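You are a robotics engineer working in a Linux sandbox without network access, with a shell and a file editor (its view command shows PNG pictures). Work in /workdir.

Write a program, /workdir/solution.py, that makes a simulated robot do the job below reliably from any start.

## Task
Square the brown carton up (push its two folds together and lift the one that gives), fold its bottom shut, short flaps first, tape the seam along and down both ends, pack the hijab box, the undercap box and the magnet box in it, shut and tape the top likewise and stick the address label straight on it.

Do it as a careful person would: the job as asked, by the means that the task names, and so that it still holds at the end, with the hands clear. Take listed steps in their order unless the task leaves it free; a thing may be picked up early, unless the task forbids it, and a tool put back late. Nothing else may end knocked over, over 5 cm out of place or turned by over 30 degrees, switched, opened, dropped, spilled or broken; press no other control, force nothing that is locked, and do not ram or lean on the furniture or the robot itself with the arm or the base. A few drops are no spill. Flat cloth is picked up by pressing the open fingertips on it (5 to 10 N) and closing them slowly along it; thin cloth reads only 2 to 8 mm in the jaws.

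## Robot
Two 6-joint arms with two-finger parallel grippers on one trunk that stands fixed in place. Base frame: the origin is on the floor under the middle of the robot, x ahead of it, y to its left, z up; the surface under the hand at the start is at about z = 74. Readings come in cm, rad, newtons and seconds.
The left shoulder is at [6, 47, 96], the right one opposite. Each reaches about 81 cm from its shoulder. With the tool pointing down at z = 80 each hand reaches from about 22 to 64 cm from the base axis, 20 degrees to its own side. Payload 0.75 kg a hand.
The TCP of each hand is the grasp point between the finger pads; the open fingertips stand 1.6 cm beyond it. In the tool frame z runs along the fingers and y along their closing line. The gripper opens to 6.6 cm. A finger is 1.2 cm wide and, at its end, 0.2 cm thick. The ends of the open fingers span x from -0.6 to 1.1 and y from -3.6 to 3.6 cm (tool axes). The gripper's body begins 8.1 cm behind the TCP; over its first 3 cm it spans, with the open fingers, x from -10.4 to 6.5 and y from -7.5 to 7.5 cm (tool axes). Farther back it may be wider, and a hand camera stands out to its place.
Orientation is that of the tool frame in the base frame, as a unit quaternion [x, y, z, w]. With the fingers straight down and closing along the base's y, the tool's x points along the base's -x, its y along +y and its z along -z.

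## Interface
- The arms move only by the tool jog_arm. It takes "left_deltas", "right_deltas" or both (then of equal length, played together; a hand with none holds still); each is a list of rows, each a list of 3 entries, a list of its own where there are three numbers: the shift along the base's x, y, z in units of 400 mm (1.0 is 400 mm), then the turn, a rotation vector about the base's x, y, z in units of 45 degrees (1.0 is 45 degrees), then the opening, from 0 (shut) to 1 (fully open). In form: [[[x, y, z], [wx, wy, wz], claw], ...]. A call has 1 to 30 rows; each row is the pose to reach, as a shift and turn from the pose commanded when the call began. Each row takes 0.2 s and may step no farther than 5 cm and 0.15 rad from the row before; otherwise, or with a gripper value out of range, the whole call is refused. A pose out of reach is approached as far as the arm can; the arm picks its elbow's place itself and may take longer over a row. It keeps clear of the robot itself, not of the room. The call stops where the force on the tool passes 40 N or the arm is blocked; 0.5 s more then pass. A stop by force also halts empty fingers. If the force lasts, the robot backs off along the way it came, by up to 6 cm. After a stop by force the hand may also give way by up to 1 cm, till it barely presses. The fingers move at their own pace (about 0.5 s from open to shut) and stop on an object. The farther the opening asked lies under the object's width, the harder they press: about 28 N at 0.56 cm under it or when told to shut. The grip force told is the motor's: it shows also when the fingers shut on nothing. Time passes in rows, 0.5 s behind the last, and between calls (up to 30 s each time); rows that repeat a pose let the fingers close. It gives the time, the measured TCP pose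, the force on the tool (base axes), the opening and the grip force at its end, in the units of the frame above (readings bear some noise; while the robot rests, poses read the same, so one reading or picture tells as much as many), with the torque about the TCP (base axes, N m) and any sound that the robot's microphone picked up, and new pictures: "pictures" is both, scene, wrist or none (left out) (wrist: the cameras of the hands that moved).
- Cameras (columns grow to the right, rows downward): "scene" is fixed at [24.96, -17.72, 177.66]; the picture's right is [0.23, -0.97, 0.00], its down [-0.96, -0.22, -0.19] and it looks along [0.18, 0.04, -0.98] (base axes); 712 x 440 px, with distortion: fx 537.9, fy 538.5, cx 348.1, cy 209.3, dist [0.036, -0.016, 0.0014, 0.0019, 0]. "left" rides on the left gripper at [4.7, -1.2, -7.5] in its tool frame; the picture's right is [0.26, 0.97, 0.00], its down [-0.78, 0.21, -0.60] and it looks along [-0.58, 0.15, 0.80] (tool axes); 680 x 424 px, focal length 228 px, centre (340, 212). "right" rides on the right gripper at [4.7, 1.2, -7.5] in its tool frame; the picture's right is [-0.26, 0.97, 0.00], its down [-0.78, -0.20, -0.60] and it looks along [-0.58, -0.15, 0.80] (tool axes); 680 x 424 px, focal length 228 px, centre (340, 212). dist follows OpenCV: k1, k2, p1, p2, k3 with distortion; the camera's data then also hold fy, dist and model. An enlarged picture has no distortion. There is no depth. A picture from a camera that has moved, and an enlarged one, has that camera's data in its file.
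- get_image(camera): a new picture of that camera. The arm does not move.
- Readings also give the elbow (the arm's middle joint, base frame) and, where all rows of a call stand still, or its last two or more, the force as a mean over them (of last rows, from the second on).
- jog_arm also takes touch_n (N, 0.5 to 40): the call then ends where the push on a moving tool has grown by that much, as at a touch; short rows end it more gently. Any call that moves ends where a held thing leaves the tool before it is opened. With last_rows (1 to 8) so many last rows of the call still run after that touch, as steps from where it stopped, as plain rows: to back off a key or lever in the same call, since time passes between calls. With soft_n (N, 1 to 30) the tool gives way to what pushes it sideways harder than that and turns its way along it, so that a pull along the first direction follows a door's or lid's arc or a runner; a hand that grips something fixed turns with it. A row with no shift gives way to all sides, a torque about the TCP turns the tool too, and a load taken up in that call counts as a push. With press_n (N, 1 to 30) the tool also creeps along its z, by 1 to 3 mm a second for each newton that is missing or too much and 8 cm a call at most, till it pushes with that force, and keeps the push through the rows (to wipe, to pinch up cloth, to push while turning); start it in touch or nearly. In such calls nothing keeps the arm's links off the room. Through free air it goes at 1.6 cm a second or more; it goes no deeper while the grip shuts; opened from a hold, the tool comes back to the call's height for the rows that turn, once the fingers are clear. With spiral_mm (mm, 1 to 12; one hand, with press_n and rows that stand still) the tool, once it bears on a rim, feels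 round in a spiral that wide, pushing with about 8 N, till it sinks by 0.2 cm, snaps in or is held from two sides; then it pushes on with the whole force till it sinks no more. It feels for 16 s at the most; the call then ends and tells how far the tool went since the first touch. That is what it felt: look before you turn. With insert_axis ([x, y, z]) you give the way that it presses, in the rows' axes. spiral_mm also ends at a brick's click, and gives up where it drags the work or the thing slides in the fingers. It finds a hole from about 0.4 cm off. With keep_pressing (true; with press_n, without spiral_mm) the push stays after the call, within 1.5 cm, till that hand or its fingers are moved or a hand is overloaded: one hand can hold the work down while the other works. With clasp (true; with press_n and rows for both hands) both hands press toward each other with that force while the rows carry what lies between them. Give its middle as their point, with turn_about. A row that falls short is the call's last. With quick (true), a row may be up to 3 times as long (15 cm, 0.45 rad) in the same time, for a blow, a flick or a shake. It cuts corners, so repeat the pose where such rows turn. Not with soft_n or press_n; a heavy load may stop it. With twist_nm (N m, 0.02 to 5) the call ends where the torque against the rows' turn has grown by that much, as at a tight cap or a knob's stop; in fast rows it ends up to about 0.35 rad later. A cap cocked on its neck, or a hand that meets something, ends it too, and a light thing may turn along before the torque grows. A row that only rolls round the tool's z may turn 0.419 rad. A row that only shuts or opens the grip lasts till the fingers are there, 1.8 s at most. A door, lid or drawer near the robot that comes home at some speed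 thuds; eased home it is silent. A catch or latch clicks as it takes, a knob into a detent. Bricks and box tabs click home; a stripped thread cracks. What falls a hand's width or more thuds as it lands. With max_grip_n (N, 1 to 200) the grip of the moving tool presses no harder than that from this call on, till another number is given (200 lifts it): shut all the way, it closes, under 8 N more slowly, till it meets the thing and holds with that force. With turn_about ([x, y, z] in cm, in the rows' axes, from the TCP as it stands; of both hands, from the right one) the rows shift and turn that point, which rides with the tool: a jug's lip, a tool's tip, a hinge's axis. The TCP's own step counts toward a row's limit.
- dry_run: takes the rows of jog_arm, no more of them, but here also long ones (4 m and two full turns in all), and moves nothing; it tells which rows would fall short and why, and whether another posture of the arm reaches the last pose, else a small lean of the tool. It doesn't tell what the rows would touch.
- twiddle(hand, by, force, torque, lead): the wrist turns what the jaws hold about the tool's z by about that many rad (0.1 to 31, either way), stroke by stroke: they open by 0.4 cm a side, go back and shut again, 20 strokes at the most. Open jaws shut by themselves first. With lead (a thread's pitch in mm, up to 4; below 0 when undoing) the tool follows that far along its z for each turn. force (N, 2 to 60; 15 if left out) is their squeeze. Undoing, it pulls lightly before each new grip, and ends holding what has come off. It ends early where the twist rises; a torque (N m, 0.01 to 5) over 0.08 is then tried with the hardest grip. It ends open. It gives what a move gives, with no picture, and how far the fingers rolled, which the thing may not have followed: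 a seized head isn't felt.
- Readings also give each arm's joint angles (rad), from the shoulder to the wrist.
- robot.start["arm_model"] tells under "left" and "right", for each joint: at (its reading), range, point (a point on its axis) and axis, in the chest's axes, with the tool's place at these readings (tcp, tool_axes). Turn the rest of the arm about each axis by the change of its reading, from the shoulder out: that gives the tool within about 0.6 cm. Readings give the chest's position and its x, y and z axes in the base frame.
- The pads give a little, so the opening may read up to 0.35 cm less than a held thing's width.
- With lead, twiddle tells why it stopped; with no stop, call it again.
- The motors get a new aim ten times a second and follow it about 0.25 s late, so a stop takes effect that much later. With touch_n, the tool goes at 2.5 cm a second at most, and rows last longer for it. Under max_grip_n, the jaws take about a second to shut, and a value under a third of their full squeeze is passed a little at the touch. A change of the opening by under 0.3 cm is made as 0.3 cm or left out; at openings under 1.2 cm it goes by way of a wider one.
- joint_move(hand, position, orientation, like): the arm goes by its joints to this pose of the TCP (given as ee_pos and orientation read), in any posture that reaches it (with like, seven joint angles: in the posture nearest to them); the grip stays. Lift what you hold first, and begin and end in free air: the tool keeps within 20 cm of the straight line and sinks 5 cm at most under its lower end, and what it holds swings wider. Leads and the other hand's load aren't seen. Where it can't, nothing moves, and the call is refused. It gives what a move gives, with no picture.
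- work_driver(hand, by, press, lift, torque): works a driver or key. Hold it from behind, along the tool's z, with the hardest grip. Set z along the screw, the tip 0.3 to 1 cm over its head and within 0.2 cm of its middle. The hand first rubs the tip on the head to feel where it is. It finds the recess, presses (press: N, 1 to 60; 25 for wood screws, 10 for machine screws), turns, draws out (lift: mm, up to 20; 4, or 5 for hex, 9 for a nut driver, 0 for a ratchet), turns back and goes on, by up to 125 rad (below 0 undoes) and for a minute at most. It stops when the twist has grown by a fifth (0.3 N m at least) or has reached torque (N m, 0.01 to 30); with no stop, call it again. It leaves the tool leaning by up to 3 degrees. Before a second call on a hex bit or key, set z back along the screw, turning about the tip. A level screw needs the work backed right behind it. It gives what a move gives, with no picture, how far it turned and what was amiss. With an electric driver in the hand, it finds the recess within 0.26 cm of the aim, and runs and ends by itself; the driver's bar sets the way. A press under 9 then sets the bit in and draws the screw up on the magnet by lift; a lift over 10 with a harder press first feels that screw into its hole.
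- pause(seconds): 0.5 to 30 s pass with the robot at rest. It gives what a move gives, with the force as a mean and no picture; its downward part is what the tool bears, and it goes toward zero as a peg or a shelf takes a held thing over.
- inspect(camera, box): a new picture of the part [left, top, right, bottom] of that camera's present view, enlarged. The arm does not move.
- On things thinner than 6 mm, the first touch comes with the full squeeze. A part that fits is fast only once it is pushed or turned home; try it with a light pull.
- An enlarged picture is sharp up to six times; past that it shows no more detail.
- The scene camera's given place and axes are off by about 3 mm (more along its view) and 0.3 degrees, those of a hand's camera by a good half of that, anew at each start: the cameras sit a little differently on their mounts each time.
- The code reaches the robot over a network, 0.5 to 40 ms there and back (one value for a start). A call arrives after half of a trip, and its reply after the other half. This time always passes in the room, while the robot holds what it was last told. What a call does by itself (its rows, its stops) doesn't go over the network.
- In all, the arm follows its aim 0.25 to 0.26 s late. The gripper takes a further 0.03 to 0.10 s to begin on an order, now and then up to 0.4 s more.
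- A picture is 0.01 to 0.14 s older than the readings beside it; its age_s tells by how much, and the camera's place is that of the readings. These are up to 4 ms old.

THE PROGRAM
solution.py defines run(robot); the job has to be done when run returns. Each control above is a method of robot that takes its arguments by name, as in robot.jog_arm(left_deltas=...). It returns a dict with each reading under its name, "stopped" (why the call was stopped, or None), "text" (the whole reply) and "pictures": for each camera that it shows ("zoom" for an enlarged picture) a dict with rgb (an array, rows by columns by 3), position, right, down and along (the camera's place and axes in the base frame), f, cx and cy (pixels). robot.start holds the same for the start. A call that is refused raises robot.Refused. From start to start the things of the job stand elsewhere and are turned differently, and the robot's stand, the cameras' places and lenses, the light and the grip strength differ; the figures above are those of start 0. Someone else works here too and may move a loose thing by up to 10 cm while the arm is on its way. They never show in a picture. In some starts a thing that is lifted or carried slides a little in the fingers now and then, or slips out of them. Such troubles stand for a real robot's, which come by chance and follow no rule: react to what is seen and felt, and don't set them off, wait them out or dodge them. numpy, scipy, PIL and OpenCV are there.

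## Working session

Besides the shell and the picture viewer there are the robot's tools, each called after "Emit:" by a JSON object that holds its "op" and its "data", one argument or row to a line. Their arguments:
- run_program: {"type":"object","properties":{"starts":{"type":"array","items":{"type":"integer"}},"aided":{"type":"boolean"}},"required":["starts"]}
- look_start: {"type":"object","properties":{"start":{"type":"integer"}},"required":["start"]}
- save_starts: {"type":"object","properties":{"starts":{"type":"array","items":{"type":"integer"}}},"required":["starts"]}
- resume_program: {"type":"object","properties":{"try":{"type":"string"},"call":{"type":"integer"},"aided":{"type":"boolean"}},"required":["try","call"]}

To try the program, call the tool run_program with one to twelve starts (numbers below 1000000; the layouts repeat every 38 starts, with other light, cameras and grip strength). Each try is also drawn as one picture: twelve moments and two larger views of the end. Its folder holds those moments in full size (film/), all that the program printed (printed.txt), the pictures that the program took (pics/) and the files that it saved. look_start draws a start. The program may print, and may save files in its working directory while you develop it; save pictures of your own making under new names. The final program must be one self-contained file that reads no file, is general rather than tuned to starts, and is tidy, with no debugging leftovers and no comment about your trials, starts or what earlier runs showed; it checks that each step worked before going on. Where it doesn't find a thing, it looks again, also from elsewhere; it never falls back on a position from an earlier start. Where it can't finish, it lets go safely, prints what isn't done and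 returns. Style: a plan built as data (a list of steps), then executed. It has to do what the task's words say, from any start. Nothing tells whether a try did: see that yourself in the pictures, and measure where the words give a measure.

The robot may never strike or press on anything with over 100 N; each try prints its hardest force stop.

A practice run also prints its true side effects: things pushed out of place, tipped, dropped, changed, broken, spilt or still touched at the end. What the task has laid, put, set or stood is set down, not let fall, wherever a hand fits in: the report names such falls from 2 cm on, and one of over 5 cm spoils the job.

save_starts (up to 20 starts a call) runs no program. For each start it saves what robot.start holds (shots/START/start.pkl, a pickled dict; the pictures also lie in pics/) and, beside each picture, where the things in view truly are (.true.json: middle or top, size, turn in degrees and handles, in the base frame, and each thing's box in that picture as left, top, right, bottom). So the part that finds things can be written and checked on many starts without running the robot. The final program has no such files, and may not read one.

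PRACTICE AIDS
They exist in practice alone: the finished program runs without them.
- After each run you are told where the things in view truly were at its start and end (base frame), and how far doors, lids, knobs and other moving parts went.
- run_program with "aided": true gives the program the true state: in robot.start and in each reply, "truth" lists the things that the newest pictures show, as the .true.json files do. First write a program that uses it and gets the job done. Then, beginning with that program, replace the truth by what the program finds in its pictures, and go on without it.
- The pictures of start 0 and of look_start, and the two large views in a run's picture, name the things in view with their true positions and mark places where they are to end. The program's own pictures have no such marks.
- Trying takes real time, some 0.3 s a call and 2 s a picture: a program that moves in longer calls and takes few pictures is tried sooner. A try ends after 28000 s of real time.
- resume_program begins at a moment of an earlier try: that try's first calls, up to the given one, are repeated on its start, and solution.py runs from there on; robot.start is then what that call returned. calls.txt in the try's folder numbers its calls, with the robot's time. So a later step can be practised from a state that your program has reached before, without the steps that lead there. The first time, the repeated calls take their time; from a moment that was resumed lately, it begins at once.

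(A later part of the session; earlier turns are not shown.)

View /workdir/v/a.png

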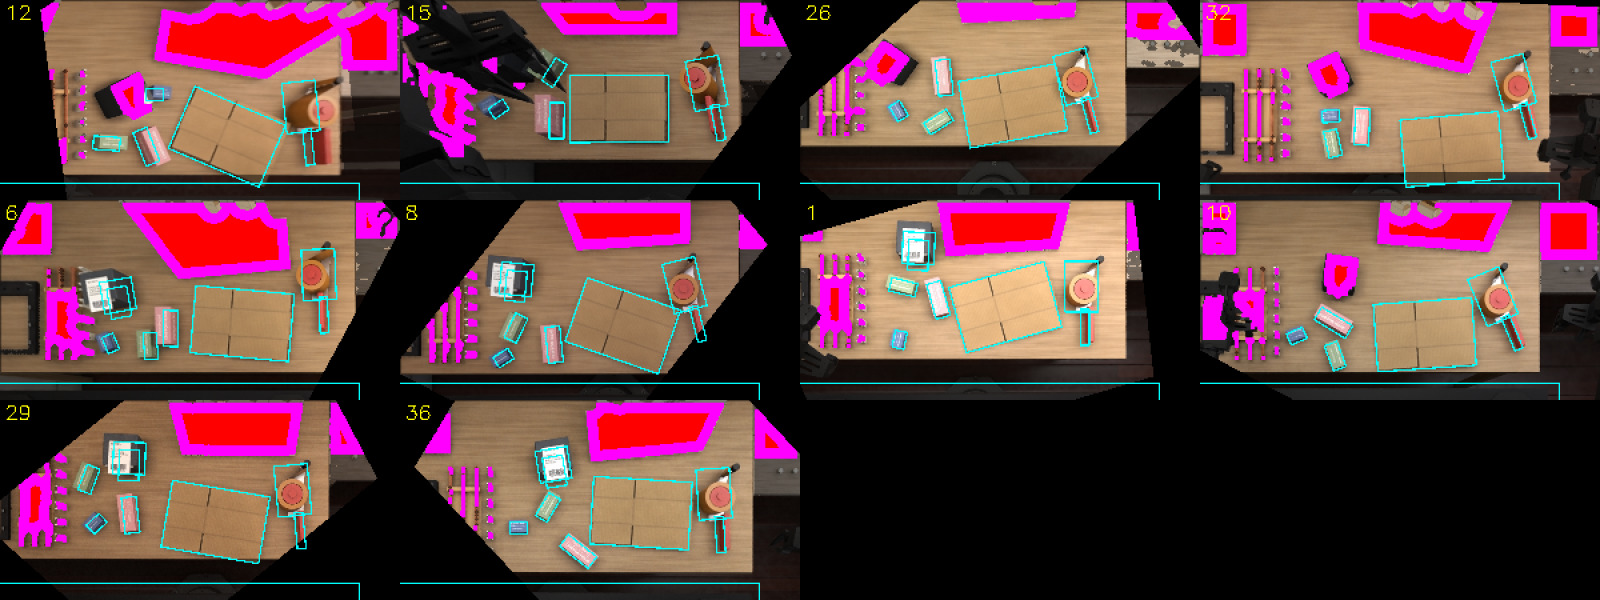

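```bash
cd /workdir; ls; ls src dev; wc -l src/*; cat src/10_geometry.py src/20_arms.py
```

```text
build.py
dev
pics
runs
shots
solution.py
src
start0
v
dev:
__pycache__
crop.py
fr.py
fr2.py
harness.py
kin.py
layouts.py
lib0.py
lib1.py
load.py
mont.py
r1.py
r2.py
st.py
t1.py
t10.py
t11.py
t12.py
t13.py
t14.py
t15.py
t16.py
t17.py
t18.py
t19.py
t2.py
t20.py
t21.py
t22.py
t23.py
t3.py
t4.py
t5.py
t6.py
t7.py
t8.py
vis0.py
x_flap.py
x_gun.py
x_open.py
x_pack.py
x_tape.py
x_work.py

src:
10_geometry.py
20_arms.py
30_sight.py
35_things.py
40_job.py
  113 src/10_geometry.py
  436 src/20_arms.py
  238 src/30_sight.py
   96 src/35_things.py
  275 src/40_job.py
 1158 total
"""Makes up a carton, packs three boxes in it, tapes it shut and labels it.

The job is the list PLAN at the end of this file. Lengths are in cm, forces in newtons, and
angles in degrees except for joint angles. Everything is in the robot's base frame.
"""
import itertools
import math
from collections import namedtuple

import cv2
import numpy as np
from scipy import ndimage
from scipy.spatial.transform import Rotation

# --------------------------------------------------------------------------------------------
# Geometry
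# --------------------------------------------------------------------------------------------

X, Y, Z = np.eye(3)
ZERO = np.zeros(3)
TABLE = 74.0


class Trouble(Exception):
    """A step did not go as planned."""


def vec(*values):
    return np.array(values, float)


def norm(v):
    return float(np.linalg.norm(v))


def unit(v):
    return np.asarray(v, float) / norm(v)


def sin_cos(degrees):
    return math.sin(math.radians(degrees)), math.cos(math.radians(degrees))


def heading(degrees):
    sin, cos = sin_cos(degrees)
    return vec(cos, sin, 0)


def bearing(v):
    return math.degrees(math.atan2(v[1], v[0]))


def wrap(angle, period=360):
    return (angle + period / 2) % period - period / 2


def matrix(rotation_vector):
    return Rotation.from_rotvec(rotation_vector).as_matrix()


def rotvec(R):
    return Rotation.from_matrix(R).as_rotvec()


def turn(axis, degrees):
    return matrix(unit(axis) * math.radians(degrees))


def lean(direction, tilt, roll=0):
    """Tool axes with the fingers tilted from straight down toward a level direction.

    Without roll the fingers close across that direction and the camera hangs below them.
    """
    sin, cos = sin_cos(tilt)
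    z, y = sin * direction - cos * Z, np.cross(Z, direction)
    return np.column_stack([np.cross(y, z), y, z]) @ turn(Z, roll)


class Place(namedtuple('Place', 'x y yaw')):
    """Where a thing stands on the table. Its length lies along u, and n points across it."""

    @property
    def u(self):
        return heading(self.yaw)

    @property
    def n(self):
        return heading(self.yaw + 90)

    @property
    def axes(self):
        return np.column_stack([self.u, self.n, Z])

    def at(self, along=0.0, across=0.0, up=0.0):
        return vec(self.x, self.y, TABLE) + self.axes @ (along, across, up)

    def world(self, points):
        return self.at() + np.asarray(points) @ self.axes.T

    def local(self, points):
        return (np.asarray(points) - self.at()) @ self.axes

    def shifted(self, along=0.0, across=0.0):
        return Place(*self.at(along, across)[:2], self.yaw)

    def toward(self, other, share):
        return Place(*(a + (b - a) * share for a, b in zip(self, other)))

    def near(self, other, distance, angle, period=180):
        return (norm(self.at() - other.at()) <= distance
                and abs(wrap(self.yaw - other.yaw, period)) <= angle)


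# --------------------------------------------------------------------------------------------
# The arms
# --------------------------------------------------------------------------------------------

TIP = 1.6
OPENING = 6.6
SHOULDER = {'left': vec(6, 47, 96), 'right': vec(6, -47, 96)}
MIRROR = {'left': -1, 'right': 1}
UPPER_ARM, FOREARM, WRIST_TO_TCP = vec(6, 0, 30), 30.0, 20.0
JOINT_LOW = vec(-3.05, -1.81, 0.035, -3.05, -1.83, -3.05)
JOINT_HIGH = vec(3.05, 1.22, 3.10, 3.05, 2.19, 3.05)
WRIST_BEND = 4
FOLDED = vec(0.1, -0.35, 2.0)
RAISED = vec(-0.35, 1.3)

# The joints are soft: their stiffness (N cm/rad), how far friction and gravity leave them behind
# their command (rad), and how uncertain the torques are that follow from this (N cm).
STIFFNESS = vec(6000, 26500, 22700, 1200, 4000, 1000)
DRAG = vec(2.2, 10, 6, 3.5, 4, 3) / 1000
SAG = vec(0.5, -6, -3.5, 0, 0, 0) / 1000
TORQUE_NOISE = vec(15, 250, 140, 6, 15, 5)

# A pose of the TCP, the opening (0 to 1) and the force to exert there. None keeps what was.
Pose = namedtuple('Pose', 'p R grip push', defaults=(None,) * 4)


def tip_at(point, R, grip=None, push=None):
    return Pose(point - TIP * R[:, 2], R, grip, push)


def moved(pose, shift):
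    return pose._replace(p=pose.p + shift)


def about_z(angle):
    sin, cos = math.sin(angle), math.cos(angle)
    return np.array([[cos, -sin, 0], [sin, cos, 0], [0, 0, 1]])


def about_y(angle):
    sin, cos = math.sin(angle), math.cos(angle)
    return np.array([[cos, 0, sin], [0, 1, 0], [-sin, 0, cos]])


def chain(hand, q):
    """The TCP's pose at these joint angles, with each joint's axis and a point on it."""
    side, shoulder = MIRROR[hand], SHOULDER[hand]
    base = about_z(side * q[0])
    elbow = shoulder + base @ about_y(q[1]) @ UPPER_ARM
    forearm = base @ about_y(q[1] + q[2])
    wrist = elbow + FOREARM * forearm[:, 2]
    rolled = forearm @ about_z(side * q[3])
    R = rolled @ about_y(q[4]) @ about_z(side * q[5])
    axes = [side * Z, base[:, 1], base[:, 1], side * forearm[:, 2], rolled[:, 1], side * R[:, 2]]
    points = [shoulder, shoulder, elbow, wrist, wrist, wrist]
    return Pose(wrist + WRIST_TO_TCP * R[:, 2], R), np.array(axes), np.array(points)


def jacobian(hand, q, point=ZERO):
    """How a point of the tool (tool axes) moves and turns with the joints."""
    pose, axes, points = chain(hand, q)
    return np.vstack([np.cross(axes, pose.p + pose.R @ point - points).T, axes.T])


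def slack(hand, pose):
    """How much farther the arm could stretch at this pose."""
    return norm(UPPER_ARM) + FOREARM - norm(pose.p - WRIST_TO_TCP * pose.R[:, 2] - SHOULDER[hand])


def postures(hand, pose):
    """The joint angles for a pose, with the wrist bent one way and the other."""
    wrist = pose.p - WRIST_TO_TCP * pose.R[:, 2] - SHOULDER[hand]
    upper, crook = norm(UPPER_ARM), math.atan2(UPPER_ARM[0], UPPER_ARM[2])
    swing, side = math.atan2(wrist[1], wrist[0]), MIRROR[hand]
    bend = math.acos(min(1.0, (wrist @ wrist - upper ** 2 - FOREARM ** 2) / (2 * upper * FOREARM)))
    lift = (math.atan2(norm(wrist[:2]), wrist[2]) - crook
            - math.atan2(FOREARM * math.sin(bend), upper + FOREARM * math.cos(bend)))
    M = (about_z(swing) @ about_y(lift + bend + crook)).T @ pose.R
    roll, spin = math.atan2(M[1, 2], M[0, 2]), math.atan2(M[2, 1], -M[2, 0])
    pitch = math.acos(min(1.0, max(-1.0, M[2, 2])))
    return [vec(side * swing, lift, bend + crook, side * wrap(roll + half, math.tau), sign * pitch,
                side * wrap(spin + half, math.tau)) for sign, half in ((1, 0), (-1, math.pi))]


def posture_near(hand, pose, near):
    options = postures(hand, pose)
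    for q in options:
        q[3::2] = near[3::2] + wrap(q[3::2] - near[3::2], math.tau)
    return min(options, key=lambda q: np.abs(q - near).sum())


def blend(a, b, share):
    R = matrix(share * rotvec(b.R @ a.R.T)) @ a.R
    push = None if a.push is None or b.push is None else a.push + share * (b.push - a.push)
    return Pose(a.p + share * (b.p - a.p), R, b.grip, push)


def steps_between(a, b, length, angle):
    return max(1, math.ceil(max(norm(b.p - a.p) / length, norm(rotvec(b.R @ a.R.T)) / angle) - 1e-6))


def best_posture(hand, path):
    """The posture to begin a path in, and how easily the arm follows it (over 0 if it can)."""
    poses = [path[0]]
    for a, b in zip(path, path[1:]):
        count = steps_between(a, b, 6, 0.2)
        poses += [blend(a, b, (i + 1) / count) for i in range(count)]
    reach = (min(slack(hand, pose) for pose in poses) - 3.5) / 10
    options = []
    for first in postures(hand, path[0]):
        Q = np.array(list(itertools.accumulate(poses, lambda q, pose: posture_near(hand, pose, q),
                                               initial=first)))
        margin = min((Q - JOINT_LOW).min(), (JOINT_HIGH - Q).min(),
                     (Q[:, WRIST_BEND] * np.sign(first[WRIST_BEND])).min() - 0.1) - 0.08
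        options.append((min(margin, 0.4) - 0.04 * np.abs(Q[:, 3]).mean(), margin, first))
    _, margin, first = max(options, key=lambda option: option[0])
    return first, min(reach, margin)


class Arm:
    """One arm: where it is meant to be, what it is told, and where it is."""

    def __init__(self, hand, reading):
        self.hand, self.offsets = hand, np.zeros(6)
        self.empty()
        self.read(reading)
        self.restart(min(1.0, self.opening / OPENING))

    def empty(self):
        self.carry(TIP * Z, 0.0, ZERO, np.zeros((0, 3)))

    def carry(self, point, weight, centre, extent):
        """Notes the held thing: where it works, its weight and centre, and its outer points."""
        self.point, self.weight, self.centre, self.extent = point, weight, centre, extent

    def read(self, reading):
        self.reported = Pose(vec(*reading[self.hand + '_ee_pos']),
                             Rotation.from_quat(reading[self.hand + '_orientation']).as_matrix())
        self.motors = posture_near(self.hand, self.reported,
                                   np.delete(reading[self.hand + '_joint angles'], 2))
        self.opening = reading[self.hand + '_opening']

    @property
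    def joints(self):
        return self.motors + self.offsets

    @property
    def pose(self):
        return chain(self.hand, self.joints)[0]

    def restart(self, grip):
        """Takes the measured pose as the commanded one, as the robot does after a stop."""
        self.told, self.goal = self.reported, self.pose._replace(grip=grip, push=ZERO)
        self.q, self.drag, self.bias, self.trim = self.joints, np.zeros(6), SAG, np.zeros(6)

    def _holding_torque(self, q):
        return self.weight * jacobian(self.hand, q, self.centre)[2]

    def aim(self, goal):
        """The command that brings the soft arm to a goal and makes it push there."""
        q = posture_near(self.hand, goal, self.q)
        self.drag = np.clip(self.drag + (q - self.q) / 0.003, -1, 1)
        self.q, self.goal = q, goal
        torque = goal.push @ jacobian(self.hand, q, self.point)[:3] + self._holding_torque(q)
        lead = DRAG * (1 + self.weight / 12) * self.drag + self.bias + torque / STIFFNESS
        motors = chain(self.hand, q - self.offsets)[0]
        lead = self.trim + jacobian(self.hand, q - self.offsets) @ lead
        command = Pose(motors.p + lead[:3], matrix(lead[3:]) @ motors.R, goal.grip)
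        inward = unit(SHOULDER[self.hand] - command.p + WRIST_TO_TCP * command.R[:, 2])
        return moved(command, max(0.0, 1.2 - slack(self.hand, command)) * inward)

    def place(self):
        """Where the working point is."""
        return self.pose.p + self.pose.R @ self.point

    def lag(self):
        """How far the working point is short of its goal."""
        return self.goal.p + self.goal.R @ self.point - self.place()

    def correct(self):
        """Takes up what the arm falls short by in free air."""
        shift = np.clip(self.goal.p - self.pose.p, -1.5, 1.5)
        twist = np.clip(rotvec(self.goal.R @ self.pose.R.T), -0.06, 0.06)
        self.trim = self.trim + 0.8 * np.r_[shift, twist]

    def nudge(self, shift):
        self.trim = self.trim + np.r_[shift, ZERO]

    def force(self, free=None):
        """The force on the working point, from how far the joints yield.

        free is a direction in which the force is known to be small.
        """
        q, told = self.joints, posture_near(self.hand, self.told, self.motors)
        yielded = self.motors - told + SAG + DRAG * self.drag
        torque = (STIFFNESS * yielded + self._holding_torque(q)) / TORQUE_NOISE
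        lever = jacobian(self.hand, q, self.point)[:3].T / TORQUE_NOISE[:, None]
        if free is not None:
            lever, torque = np.vstack([lever, free / 1.5]), np.r_[torque, 0]
        return np.linalg.lstsq(lever, torque, rcond=None)[0]

    def give(self, direction):
        """How far the working point yields to one newton."""
        lever = direction @ jacobian(self.hand, self.q, self.point)[:3]
        return float((lever ** 2 / STIFFNESS).sum())


def hand_points(grip):
    """Points on the outside of a hand (tool axes): fingers, rail, camera, bracket and wrist."""
    half = grip * OPENING / 2
    points = [(x * (0.6 + 0.34 * back), y * min(half + 0.2 + 0.5 * back, 6.5), TIP - back)
              for back in (0, 1.2, 2.5, 4, 6.5) for x in (-1, 0, 1) for y in (-1, 1)]
    points += [(x, y, z) for x in (-2, 2) for y in (-7.5, -4, 0, 4, 7.5) for z in (-8.1, -11.1)]
    points += [(x, y, z) for x in (-10.4, -7) for y in (-2.2, 2.2) for z in (-8.1, -12)]
    points += [(6.5, y, z) for y in (-2.5, 0, 2.5) for z in (-6.8, -9.5)]
    points += [(x, y, z) for x in (-3.5, 3.5) for y in (-3.5, 3.5) for z in (-15, -19, -23)]
    return np.array(points, float)


def outer_points(pose, extent=np.zeros((0, 3))):
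    return pose.p + np.vstack([hand_points(pose.grip), extent]) @ pose.R.T


def sweep(hand, start, end, lift):
    """Poses along a straight line of the joints, with the arm raised in between."""
    shares = np.linspace(0, 1, 8 + math.ceil(np.abs(end - start).sum() / 0.02))[:, None]
    line = start + shares * (end - start)
    line[:, 1:3] += lift * np.clip(5 * np.minimum(shares, 1 - shares), 0, 1) * (RAISED - line[:, 1:3])
    poses = [chain(hand, q)[0] for q in line]
    kept = poses[:1]
    for pose, following in zip(poses[1:], poses[2:]):
        if steps_between(kept[-1], following, 4.4, 0.135) > 1:
            kept.append(pose)
    return kept[1:] + poses[-1:]


class Body:
    """Both arms, moved together."""

    def __init__(self, robot, room):
        self.robot, self.room = robot, room
        self.left, self.right = self.arms = Arm('left', robot.start), Arm('right', robot.start)
        self.heard = ''

    def _take(self, reading):
        self.heard += reading['text']
        for arm in self.arms:
            arm.read(reading)

    def _jog(self, commands, options):
        rows = {arm.hand + '_deltas': [[((c.p - arm.told.p) / 40).tolist(),
                                        (rotvec(c.R @ arm.told.R.T) / (math.pi / 4)).tolist(),
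                                        float(np.clip(c.grip, 0, 1))] for c in path]
                for arm, path in commands.items()}
        reading = self.robot.jog_arm(**rows, **options)
        self._take(reading)
        for arm, path in commands.items():
            arm.told = path[-1]
        if reading['stopped'] or 'out of reach' in reading['text']:
            for arm in self.arms if reading['stopped'] else commands:
                arm.restart(arm.goal.grip)
            return reading['stopped'] or 'a pose was out of reach'
        return None

    def move(self, waypoints, speed=4.0, spin=0.12, hold=0, may_stop=False, **options):
        """Follows straight lines through waypoints, each a pose for every arm that moves.

        speed and spin are cm and rad to a row. Tells whether the arms got to the end.
        """
        arms = list(waypoints[0])
        last, goals = {arm: arm.goal for arm in arms}, []
        for waypoint in waypoints:
            full = {arm: Pose(*(old if new is None else new
                                for old, new in zip(last[arm], waypoint[arm]))) for arm in arms}
            count = max(max(steps_between(last[arm], full[arm], speed, spin),
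                            math.ceil(norm(full[arm].push - last[arm].push) / 2.5)) for arm in arms)
            goals += [{arm: blend(last[arm], full[arm], (i + 1) / count) for arm in arms}
                      for i in range(count)]
            last = full
        goals += [last] * hold
        self.heard = ''
        while goals:
            commands = {arm: [arm.told] for arm in arms}
            while goals and len(commands[arms[0]]) < 26 and all(
                    norm(rotvec(goals[0][arm].R @ arm.told.R.T)) < 2.7 for arm in arms):
                aims = {arm: arm.aim(goal) for arm, goal in goals.pop(0).items()}
                count = max(steps_between(commands[arm][-1], aims[arm], 4.9, 0.148) for arm in arms)
                for arm, path in commands.items():
                    path += [blend(path[-1], aims[arm], (i + 1) / count) for i in range(count)]
            why = self._jog({arm: path[1:] for arm, path in commands.items()}, options)
            if why and may_stop:
                return False
            if why:
                raise Trouble(f'the arm stopped ({why})')
        return True

    def go(self, arm, *poses, **options):
        return self.move([{arm: pose} for pose in poses], **options)

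    def shift(self, arm, by, **options):
        return self.go(arm, Pose(arm.goal.p + by), **options)

    def settle(self, *arms, times=1):
        """Brings arms that are in free air onto their goals."""
        for _ in range(times):
            for arm in arms:
                arm.correct()
            self.move([{arm: Pose() for arm in arms}])
        for arm in arms:
            arm.correct()

    def level(self, arm, tolerance=0.06):
        """Works the arm through its friction to just the height of its goal."""
        for _ in range(8):
            short = arm.goal.p[2] - arm.pose.p[2]
            if abs(short) < tolerance:
                return
            change = np.r_[np.linalg.solve(jacobian(arm.hand, arm.q)[:3, :3], short * Z), ZERO]
            reverses = (change * arm.drag < 0) & (np.abs(change) > 0.001)
            arm.drag = np.where(reverses, np.sign(change) / 2, arm.drag)
            arm.bias = arm.bias + change
            self.go(arm, Pose())

    def flip_wrist(self, arm):
        """Bends a nearly straight wrist over to its other side, which jogging cannot do."""
        q = arm.q - arm.offsets
        q[WRIST_BEND] *= -1
        pose = chain(arm.hand, q)[0]
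        reading = self.robot.joint_move(hand=arm.hand, position=pose.p.tolist(),
                                        orientation=Rotation.from_matrix(pose.R).as_quat().tolist(),
                                        like=np.insert(q, 2, 0).tolist())
        self._take(reading)
        arm.restart(arm.goal.grip)
        if reading['stopped']:
            raise Trouble(f"the arm stopped ({reading['stopped']})")
        arm.told = pose

    def _route(self, arm, end, grip):
        """The lowest sweep to a posture that keeps the hand and its load clear of the room."""
        def clearance(pose):
            points = outer_points(pose._replace(grip=grip), arm.extent)
            return min(self.room.clearance(points), points[:, 2].min() - TABLE)

        wanted = min(3.0, 0.8 * clearance(arm.goal), 0.8 * clearance(chain(arm.hand, end)[0]))
        routes = []
        for lift in (0, 0.15, 0.3, 0.5, 0.8):
            poses = sweep(arm.hand, arm.q, end, lift)
            routes.append((min(wanted, *map(clearance, poses)), -lift, poses))
            if routes[-1][0] >= wanted:
                break
        return [pose._replace(grip=grip, push=ZERO) for pose in max(routes, key=lambda r: r[:2])[2]]

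    def _sweep(self, ends, grips):
        routes = {arm: self._route(arm, end, grips[arm]) for arm, end in ends.items()}
        for arm in ends:
            arm.trim, arm.bias = np.zeros(6), SAG
        self.move([{arm: route[min(i, len(route) - 1)] for arm, route in routes.items()}
                   for i in range(max(map(len, routes.values())))], speed=4.5, spin=0.14)

    def travel(self, waypoints):
        """Swings the arms through free air to the first waypoint, in postures that suit them all."""
        ends, grips, folded = {}, {}, {}
        for arm, first in waypoints[0].items():
            ends[arm], ease = best_posture(arm.hand, [waypoint[arm] for waypoint in waypoints])
            if ease < -0.2:
                raise Trouble(f'the {arm.hand} arm cannot reach that')
            grips[arm] = arm.goal.grip if first.grip is None else first.grip
            bend = arm.q[WRIST_BEND]
            if bend * ends[arm][WRIST_BEND] < 0:
                rolls = ends[arm] if bend > 0 else arm.q
                folded[arm] = np.r_[FOLDED, rolls[3], math.copysign(0.3, bend), rolls[5]]
        if folded:
            self._sweep(folded, grips)
        for arm in folded:
            self.flip_wrist(arm)
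        self._sweep(ends, grips)
        for arm, end in ends.items():
            if np.abs(arm.joints - end).max() > 0.5:
                raise Trouble(f'the {arm.hand} arm took another posture')
            arm.correct()

    def reach(self, arm, *poses):
        self.travel([{arm: pose} for pose in poses])


Block = namedtuple('Block', 'place length width height')


def block_distance(block, points):
    local = block.place.local(points)
    beyond = np.stack([np.abs(local[..., 0]) - block.length / 2,
                       np.abs(local[..., 1]) - block.width / 2, local[..., 2] - block.height], -1)
    return np.linalg.norm(np.maximum(beyond, 0), axis=-1) + np.minimum(beyond.max(axis=-1), 0)


class Room:
    """What stands in the hands' way: known things as blocks, and other clutter as maps."""

    CORNER, CELLS, CELL = vec(15, -85), (150, 300), 0.5
    LOW, TALL = 4.5, 30.0

    def __init__(self):
        self.blocks = {'platform': Block(Place(0, 0, 0), 42, 140, 10.5)}
        self.edge = 25.0
        self.clutter, self.free = {}, np.zeros(self.CELLS)

    def cells(self):
        index = np.moveaxis(np.indices(self.CELLS), 0, -1)
        return np.dstack([self.CORNER + self.CELL * index, np.full(self.CELLS, TABLE)])

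    def chart(self, clutter, free):
        """Takes the cells that are cluttered or free. Wide clutter counts as tall."""
        inward = self.CELL * ndimage.distance_transform_edt(clutter)
        self.clutter = {height: self.CELL * ndimage.distance_transform_edt(~mask)
                        for height, mask in ((self.LOW, clutter), (self.TALL, inward > 4))
                        if mask.any()}
        self.free = self.CELL * ndimage.distance_transform_edt(free)

    def _read(self, chart, points):
        index = np.moveaxis((points[..., :2] - self.CORNER) / self.CELL, -1, 0)
        return ndimage.map_coordinates(chart, index, order=1, mode='nearest')

    def elbow_room(self, points):
        """How far points lie inside the free part of the table."""
        return self._read(self.free, points)

    def distances(self, points, without=()):
        """How far points are from everything on the table."""
        found = [np.hypot(self._read(chart, points), np.maximum(points[..., 2] - TABLE - height, 0))
                 for height, chart in self.clutter.items()]
        found += [block_distance(block, points) for name, block in self.blocks.items()
                  if name not in without]
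        return np.min(found, axis=0)

    def clearance(self, points, without=()):
        return float(self.distances(points, without).min())
```

```bash
cd /workdir; cat src/30_sight.py src/35_things.py
```

```text
# --------------------------------------------------------------------------------------------
# Pictures
# --------------------------------------------------------------------------------------------

# A tint is (log red/green, log blue/green). Pictures are balanced to give wood and card this one.
WOOD_TINT = vec(0.20, -0.29)

# Hue is the bearing of the tint, depth its length, and light the log brightness over the wood's.
# Pale colours burn out to white in a bright picture.
Colour = namedtuple('Colour', 'hue spread depth light pale', defaults=(False,))
WOOD = Colour(-55, 20, (0.17, 0.75), (-1.0, 0.5))
BARE_TABLE = Colour(-55, 17, (0.17, 0.56), (-0.75, 0.45))
PINK = Colour(0, 27, (0.11, 0.70), (-1.2, 1.0), pale=True)
GREEN = Colour(-118, 35, (0.09, 0.70), (-1.0, 0.8))
BLUE = Colour(122, 35, (0.15, 1.00), (-1.0, 0.8))
RED = Colour(-3, 22, (0.33, 2.50), (-0.9, 0.8))
AMBER = Colour(-58, 16, (0.56, 3.00), (-1.6, 0.5))
GREY = Colour(0, 360, (-1.0, 0.19), (-3.0, 0.3))
WHITE = Colour(0, 360, (-1.0, 0.16), (0.27, 2.0))

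EDGE_BINS = 16


def between(values, low, high, soft):
    """1 well inside the range, 0 well outside it, and a ramp of that width at its ends."""
    return np.clip(np.minimum(values - low, high - values) / soft + 0.5, 0, 1)


class View:
    """A picture together with its camera, whose given place is corrected by a shift and a twist."""

    def __init__(self, picture, shift=ZERO, twist=ZERO, balance=None):
        self.eye = vec(*picture['position']) + shift
        self.axes = np.array([picture[axis] for axis in ('right', 'down', 'along')]) @ matrix(twist).T
        self.focal = vec(picture['f'], picture.get('fy') or picture['f'])
        self.centre = vec(picture['cx'], picture['cy'])
        self.lens = picture.get('dist')
        self.rgb = np.asarray(picture['rgb'])
        self.size = vec(*self.rgb.shape[1::-1])
        self.log = np.log(cv2.GaussianBlur(self.rgb.astype(np.float32), (0, 0), 0.8) + 4)
        tint = self.log[..., [0, 2]] - self.log[..., 1:2]
        light = self.log.mean(axis=2)
        self.balance = balance or self._wood(tint, light)
        tint = tint + (WOOD_TINT - self.balance[0]).astype(np.float32)
        self.hue = np.degrees(np.arctan2(tint[..., 1], tint[..., 0]))
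        self.depth = np.hypot(tint[..., 0], tint[..., 1])
        self.light = light - self.balance[1]

    @staticmethod
    def _wood(tint, light):
        wood = (np.abs(tint - WOOD_TINT).max(axis=2) < 0.17) & (light > 4.2)
        if wood.mean() < 0.03:
            return WOOD_TINT, 4.9
        return np.median(tint[wood], axis=0), float(np.median(light[wood]))

    def project(self, points):
        seen = (np.asarray(points) - self.eye) @ self.axes.T
        depth = np.maximum(seen[..., 2], 1e-3)
        x, y = seen[..., 0] / depth, seen[..., 1] / depth
        if self.lens is not None:
            k1, k2, p1, p2, k3 = self.lens
            r2 = np.minimum(x * x + y * y, 1.5)
            gain = 1 + r2 * (k1 + r2 * (k2 + r2 * k3))
            x, y = (x * gain + 2 * p1 * x * y + p2 * (r2 + 2 * x * x),
                    y * gain + 2 * p2 * x * y + p1 * (r2 + 2 * y * y))
        return np.stack([x, y], axis=-1) * self.focal + self.centre

    def scale(self, point):
        """Pixels to the cm at a point."""
        return self.focal[0] / max((point - self.eye) @ self.axes[2], 3.0)

    def inside(self, pixels):
        return ((pixels >= 0) & (pixels <= self.size - 1)).all(axis=-1)

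    def sample(self, image, points, outside=0.0):
        pixels = self.project(points)
        values = ndimage.map_coordinates(image, [pixels[..., 1], pixels[..., 0]], order=1)
        return np.where(self.inside(pixels), values, outside)

    def likeness(self, colour):
        """How well each pixel has that colour, from 0 to 1."""
        like = (between(wrap(self.hue - colour.hue), -colour.spread, colour.spread, 10)
                * between(self.depth, *colour.depth, 0.05)
                * between(self.light, *colour.light, 0.12))
        if colour.pale:
            red, green, blue = np.moveaxis(np.exp(self.log) - 4, 2, 0)
            burnt = between(red, 247, 300, 6) * between(blue - green, -22, 30, 8)
            like = np.maximum(like, burnt)
        return like.astype(np.float32)

    def robot(self):
        """The dark grey pixels, which may be the robot hiding something."""
        return ((self.light < -0.4) & (self.depth < 0.2) | (self.light < -1.3)).astype(np.float32)

    def share(self, colour, points):
        """The share of these points that show that colour, of those that can be seen.

        Also gives the share that can be seen.
        """
        seen = self.sample(self.robot(), points, outside=1.0) < 0.3
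        like = self.sample(self.likeness(colour), points) > 0.5
        return (like & seen).sum() / max(seen.sum(), 1), seen.mean()


def grid(along, across, up, step=0.5):
    """Points that fill a level rectangle."""
    a, b = np.meshgrid(*(np.linspace(low, high, 1 + max(1, round((high - low) / step)))
                         for low, high in (along, across)), indexing='ij')
    return np.stack([a, b, np.full(a.shape, float(up))], axis=-1)


def plate(start, end, reach):
    """The four corners of a face that reaches out from the line between two points."""
    return np.array([start, end, np.add(end, reach), np.add(start, reach)], float)


def slab(along, across, up):
    return plate((along[0], across[0], up), (along[1], across[0], up), (across[1] - across[0]) * Y)


def sides(face, drop):
    return [plate(a, b, -drop * Z) for a, b in zip(face, np.roll(face, -1, axis=0))]


def cuboid(size, foot=0.0):
    length, width, height = size
    top = slab((-length / 2, length / 2), (-width / 2, width / 2), foot + height)
    return [top] + sides(top, height)


def ring(centre, radius):
    return np.array([centre + radius * heading(angle) for angle in range(0, 360, 15)])


def hidden(points, eye, faces):
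    """Which points lie behind one of the four-cornered faces."""
    rays = eye - points
    rays = rays / np.linalg.norm(rays, axis=-1, keepdims=True)
    behind = np.zeros(points.shape[:-1], bool)
    for face in faces:
        if len(face) == 4:
            a, b = face[1] - face[0], face[3] - face[0]
            a, b, across = np.linalg.inv(np.column_stack([a, b, unit(np.cross(a, b))]))
            way = (face[0] - points) @ across / (rays @ across + 1e-9)
            hit = points + way[..., None] * rays - face[0]
            behind |= (way > 0.5) & (np.abs(hit @ a - 0.5) < 0.5) & (np.abs(hit @ b - 0.5) < 0.5)
    return behind


def outline(faces, eye, count=320):
    """Points along the edges of the faces that the eye sees, and the edges' directions there."""
    edges = [(a, b) for face in faces for a, b in zip(face, np.roll(face, -1, axis=0))]
    edges = list({tuple(np.round(a + b, 1)): (a, b) for a, b in edges if norm(b - a) > 0}.values())
    step = sum(norm(b - a) for a, b in edges) / count
    points, directions = [], []
    for a, b in edges:
        number = max(1, round(norm(b - a) / step))
        points += [a + (b - a) * (i + 0.5) / number for i in range(number)]
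        directions += [unit(b - a)] * number
    points, directions = np.array(points), np.array(directions)
    seen = ~hidden(points, eye, faces)
    return points[seen], directions[seen]


class Edges:
    """The edges in a view, sorted by direction, for fitting shapes to them.

    With a colour, only the rim of what has that colour counts.
    """

    def __init__(self, view, colour=None):
        self.view = view
        image, level = (view.likeness(colour)[..., None], 0.05) if colour else (view.log, 0.012)
        gy, gx = (ndimage.gaussian_filter(image, (1, 1, 0), order=order)
                  for order in ((1, 0, 0), (0, 1, 0)))
        xx, xy, yy = (cv2.GaussianBlur((a * b).mean(axis=2), (0, 0), 1.0)
                      for a, b in ((gx, gx), (gx, gy), (gy, gy)))
        maps = []
        for index in range(EDGE_BINS):
            sin, cos = sin_cos(index * 180 / EDGE_BINS)
            along = np.maximum(cos * cos * xx + 2 * sin * cos * xy + sin * sin * yy, 0)
            strength = np.maximum(np.sqrt(np.maximum(xx + yy - along, 0)) - 2 * np.sqrt(along), 0)
            maps.append(strength / (strength + level))
        self.maps = {0: np.array(maps)}

    def _widened(self, pixels):
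        if pixels not in self.maps:
            kernel = np.ones((2 * pixels + 1,) * 2, np.uint8)
            self.maps[pixels] = np.array([
                cv2.GaussianBlur(cv2.dilate(image, kernel), (0, 0), pixels / 2)
                for image in self.maps[0]])
        return self.maps[pixels]

    def match(self, points, directions, shifts=ZERO[None], slack=0):
        """The mean edge strength along an outline, for each of its shifts."""
        way = self.view.project(points + 0.1 * directions) - self.view.project(points)
        bins = np.round(np.arctan2(way[:, 1], way[:, 0]) / np.pi * EDGE_BINS).astype(int)
        pixels = np.round(self.view.project(points + shifts[:, None])).astype(int)
        inside = self.view.inside(pixels)
        pixels[~inside] = 0
        found = self._widened(slack)[bins % EDGE_BINS, pixels[..., 1], pixels[..., 0]]
        return (found * inside).mean(axis=1)

    def score(self, faces, place, slack=1):
        points, directions = outline(faces, place.local(self.view.eye))
        return float(self.match(place.world(points), directions @ place.axes.T, slack=slack)[0])

    def _search(self, faces, guess, reach, swing, step, keep):
        points, directions = outline(faces, guess.local(self.view.eye), 160 if keep > 1 else 400)
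        turn_step = math.degrees(step / np.hypot(points[:, 0], points[:, 1]).max())
        offsets, turns = (np.arange(-round(span / each), round(span / each) + 1) * each
                          for span, each in ((reach, step), (swing, turn_step)))
        shifts = np.array([(a, b, 0) for a in offsets for b in offsets])
        slack = int(0.55 * step * self.view.scale(guess.at()))
        places = [guess._replace(yaw=guess.yaw + angle) for angle in turns]
        scores = np.array([self.match(p.world(points), directions @ p.axes.T, shifts, slack)
                           for p in places]).reshape(len(turns), len(offsets), len(offsets))
        peaks = np.argwhere(scores == ndimage.maximum_filter(scores, 3))
        peaks = sorted(map(tuple, peaks), key=lambda peak: -scores[peak])[:keep]
        return [Place(guess.x + offsets[a], guess.y + offsets[b], places[t].yaw)
                for t, a, b in peaks], turn_step

    def fit(self, faces, guess, reach, swing):
        """The best place for a shape within reach of a guess, and how well it fits there."""
        first = max(0.4, reach / 22)
        places, first_turn = self._search(faces, guess, reach, swing, first, keep=6)
        found = []
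        for place in places:
            step, turn_step = first, first_turn
            while step > 0.07:
                (place,), turn_step = self._search(faces, place, 1.2 * step,
                                                   1.2 * turn_step * (swing > 0), step / 2.5, 1)
                step /= 2.5
            found.append((self.score(faces, place), place))
        score, place = max(found)
        return place, score


# --------------------------------------------------------------------------------------------
# The things of the job
# --------------------------------------------------------------------------------------------

Box = namedtuple('Box', 'name size colour')
HIJAB = Box('hijab box', (13.5, 5.5, 3.8), PINK)
UNDERCAP = Box('undercap box', (10.0, 5.0, 3.4), GREEN)
MAGNET = Box('magnet box', (6.5, 4.5, 2.6), BLUE)
BOXES = (HIJAB, UNDERCAP, MAGNET)

LABEL_SIZE = (11.4, 7.6)
FEEDER_HEIGHT = 7.5

# The carton's place is the middle of the wall that it lies on, or else of its footprint.
LENGTH, WIDTH, HEIGHT, FLAP = 22.0, 15.0, 10.1, 7.6
END, SIDE = 11.3, 7.7
TUBE = HEIGHT / 2 + FLAP

# The tape gun lies on its side, its length along u. Heights are from its middle plane.
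GUN_MIDDLE = 2.9
GUN_ROLL = vec(3.9, 0.7, 0)
GUN_ROLLER = vec(14.2, -5.0, 0)


def flat_carton():
    folds = (-LENGTH / 2, WIDTH - LENGTH / 2, LENGTH / 2 + WIDTH)
    return [slab(along, across, 0.9 + 0.2 * (along[0] > 0))
            for along in zip(folds, folds[1:])
            for across in ((-TUBE, -HEIGHT / 2), (-HEIGHT / 2, HEIGHT / 2), (HEIGHT / 2, TUBE))]


def lying_gun():
    """The outline of the gun's red parts, the handle and the hub."""
    handle = slab((-15.3, -2.3), (-3.3, -0.3), GUN_MIDDLE + 0.8)
    return [handle, ring(GUN_ROLL + (GUN_MIDDLE + 2.6) * Z, 3.6)]


def label_face(up):
    length, width = LABEL_SIZE
    return [slab((-length / 2, length / 2), (-width / 2, width / 2), up)]


def blobs(view, colour, up, area, region=((20, 78), (-72, 55))):
    """The places of the largest patches of a colour at a height, of about that area or less."""
    points = grid(*region, TABLE + up)
    mask = ndimage.binary_closing(view.sample(view.likeness(colour), points) > 0.5, iterations=2)
    labels, count = ndimage.label(ndimage.binary_opening(mask, iterations=2))
    patches = [points[labels == index + 1][:, :2] for index in range(count)]
    patches = [p for p in patches if 0.25 * area < len(p) / 4 < 3.2 * area]
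    return [Place(*p.mean(axis=0), bearing(np.linalg.eigh(np.cov(p.T))[1][:, 1]))
            for p in sorted(patches, key=len, reverse=True)[:4]]


def box_top(box, foot=0.0):
    length, width, height = box.size
    return grid((0.4 - length / 2, length / 2 - 0.4), (0.4 - width / 2, width / 2 - 0.4),
                foot + height, 0.3)


def fit_box(view, box, guess, reach, swing, foot=0.0):
    """The place of a box near a guess and how sure that is, or None if it is not there."""
    place, score = Edges(view, box.colour).fit(cuboid(box.size, foot), guess, reach, swing)
    like, seen = view.share(box.colour, place.world(box_top(box, foot)))
    return (place, score * like) if like > 0.7 and seen > 0.25 and score > 0.25 else None


def spot_box(view, box):
    length, width, height = box.size
    fits = [fit_box(view, box, guess, 3, 90)
            for guess in blobs(view, box.colour, height, length * width, ((22, 70), (-45, 48)))]
    fits = [fit for fit in fits if fit]
    return max(fits, key=lambda fit: fit[1])[0] if fits else None


def fit_flat_carton(view, guess, reach, swing):
    place, score = Edges(view).fit(flat_carton(), guess, reach, swing)
    return place if score > 0.38 else None


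def fit_gun(view, guess, reach, swing):
    place, score = Edges(view, RED).fit(lying_gun(), guess, reach, swing)
    return place if score > 0.45 else None


def spot_label(view):
    """The label on its dark feeder. u points from the label's free end into the feeder."""
    fits = []
    for guess in blobs(view, WHITE, FEEDER_HEIGHT, np.prod(LABEL_SIZE), ((42, 80), (-5, 45))):
        place, score = Edges(view, WHITE).fit(label_face(FEEDER_HEIGHT), guess, 3, 90)
        for end in (place, place._replace(yaw=wrap(place.yaw + 180))):
            rim = np.vstack([grid((-2, 8), across, FEEDER_HEIGHT).reshape(-1, 3)
                             for across in ((-5.6, -4.6), (4.6, 5.6))])
            dark = (view.sample(view.light, end.world(rim)) < -0.3).mean()
            if score > 0.5 and dark > 0.6 and abs(end.yaw) < 90:
                fits.append((score * dark, end))
    return max(fits)[1] if fits else None
```

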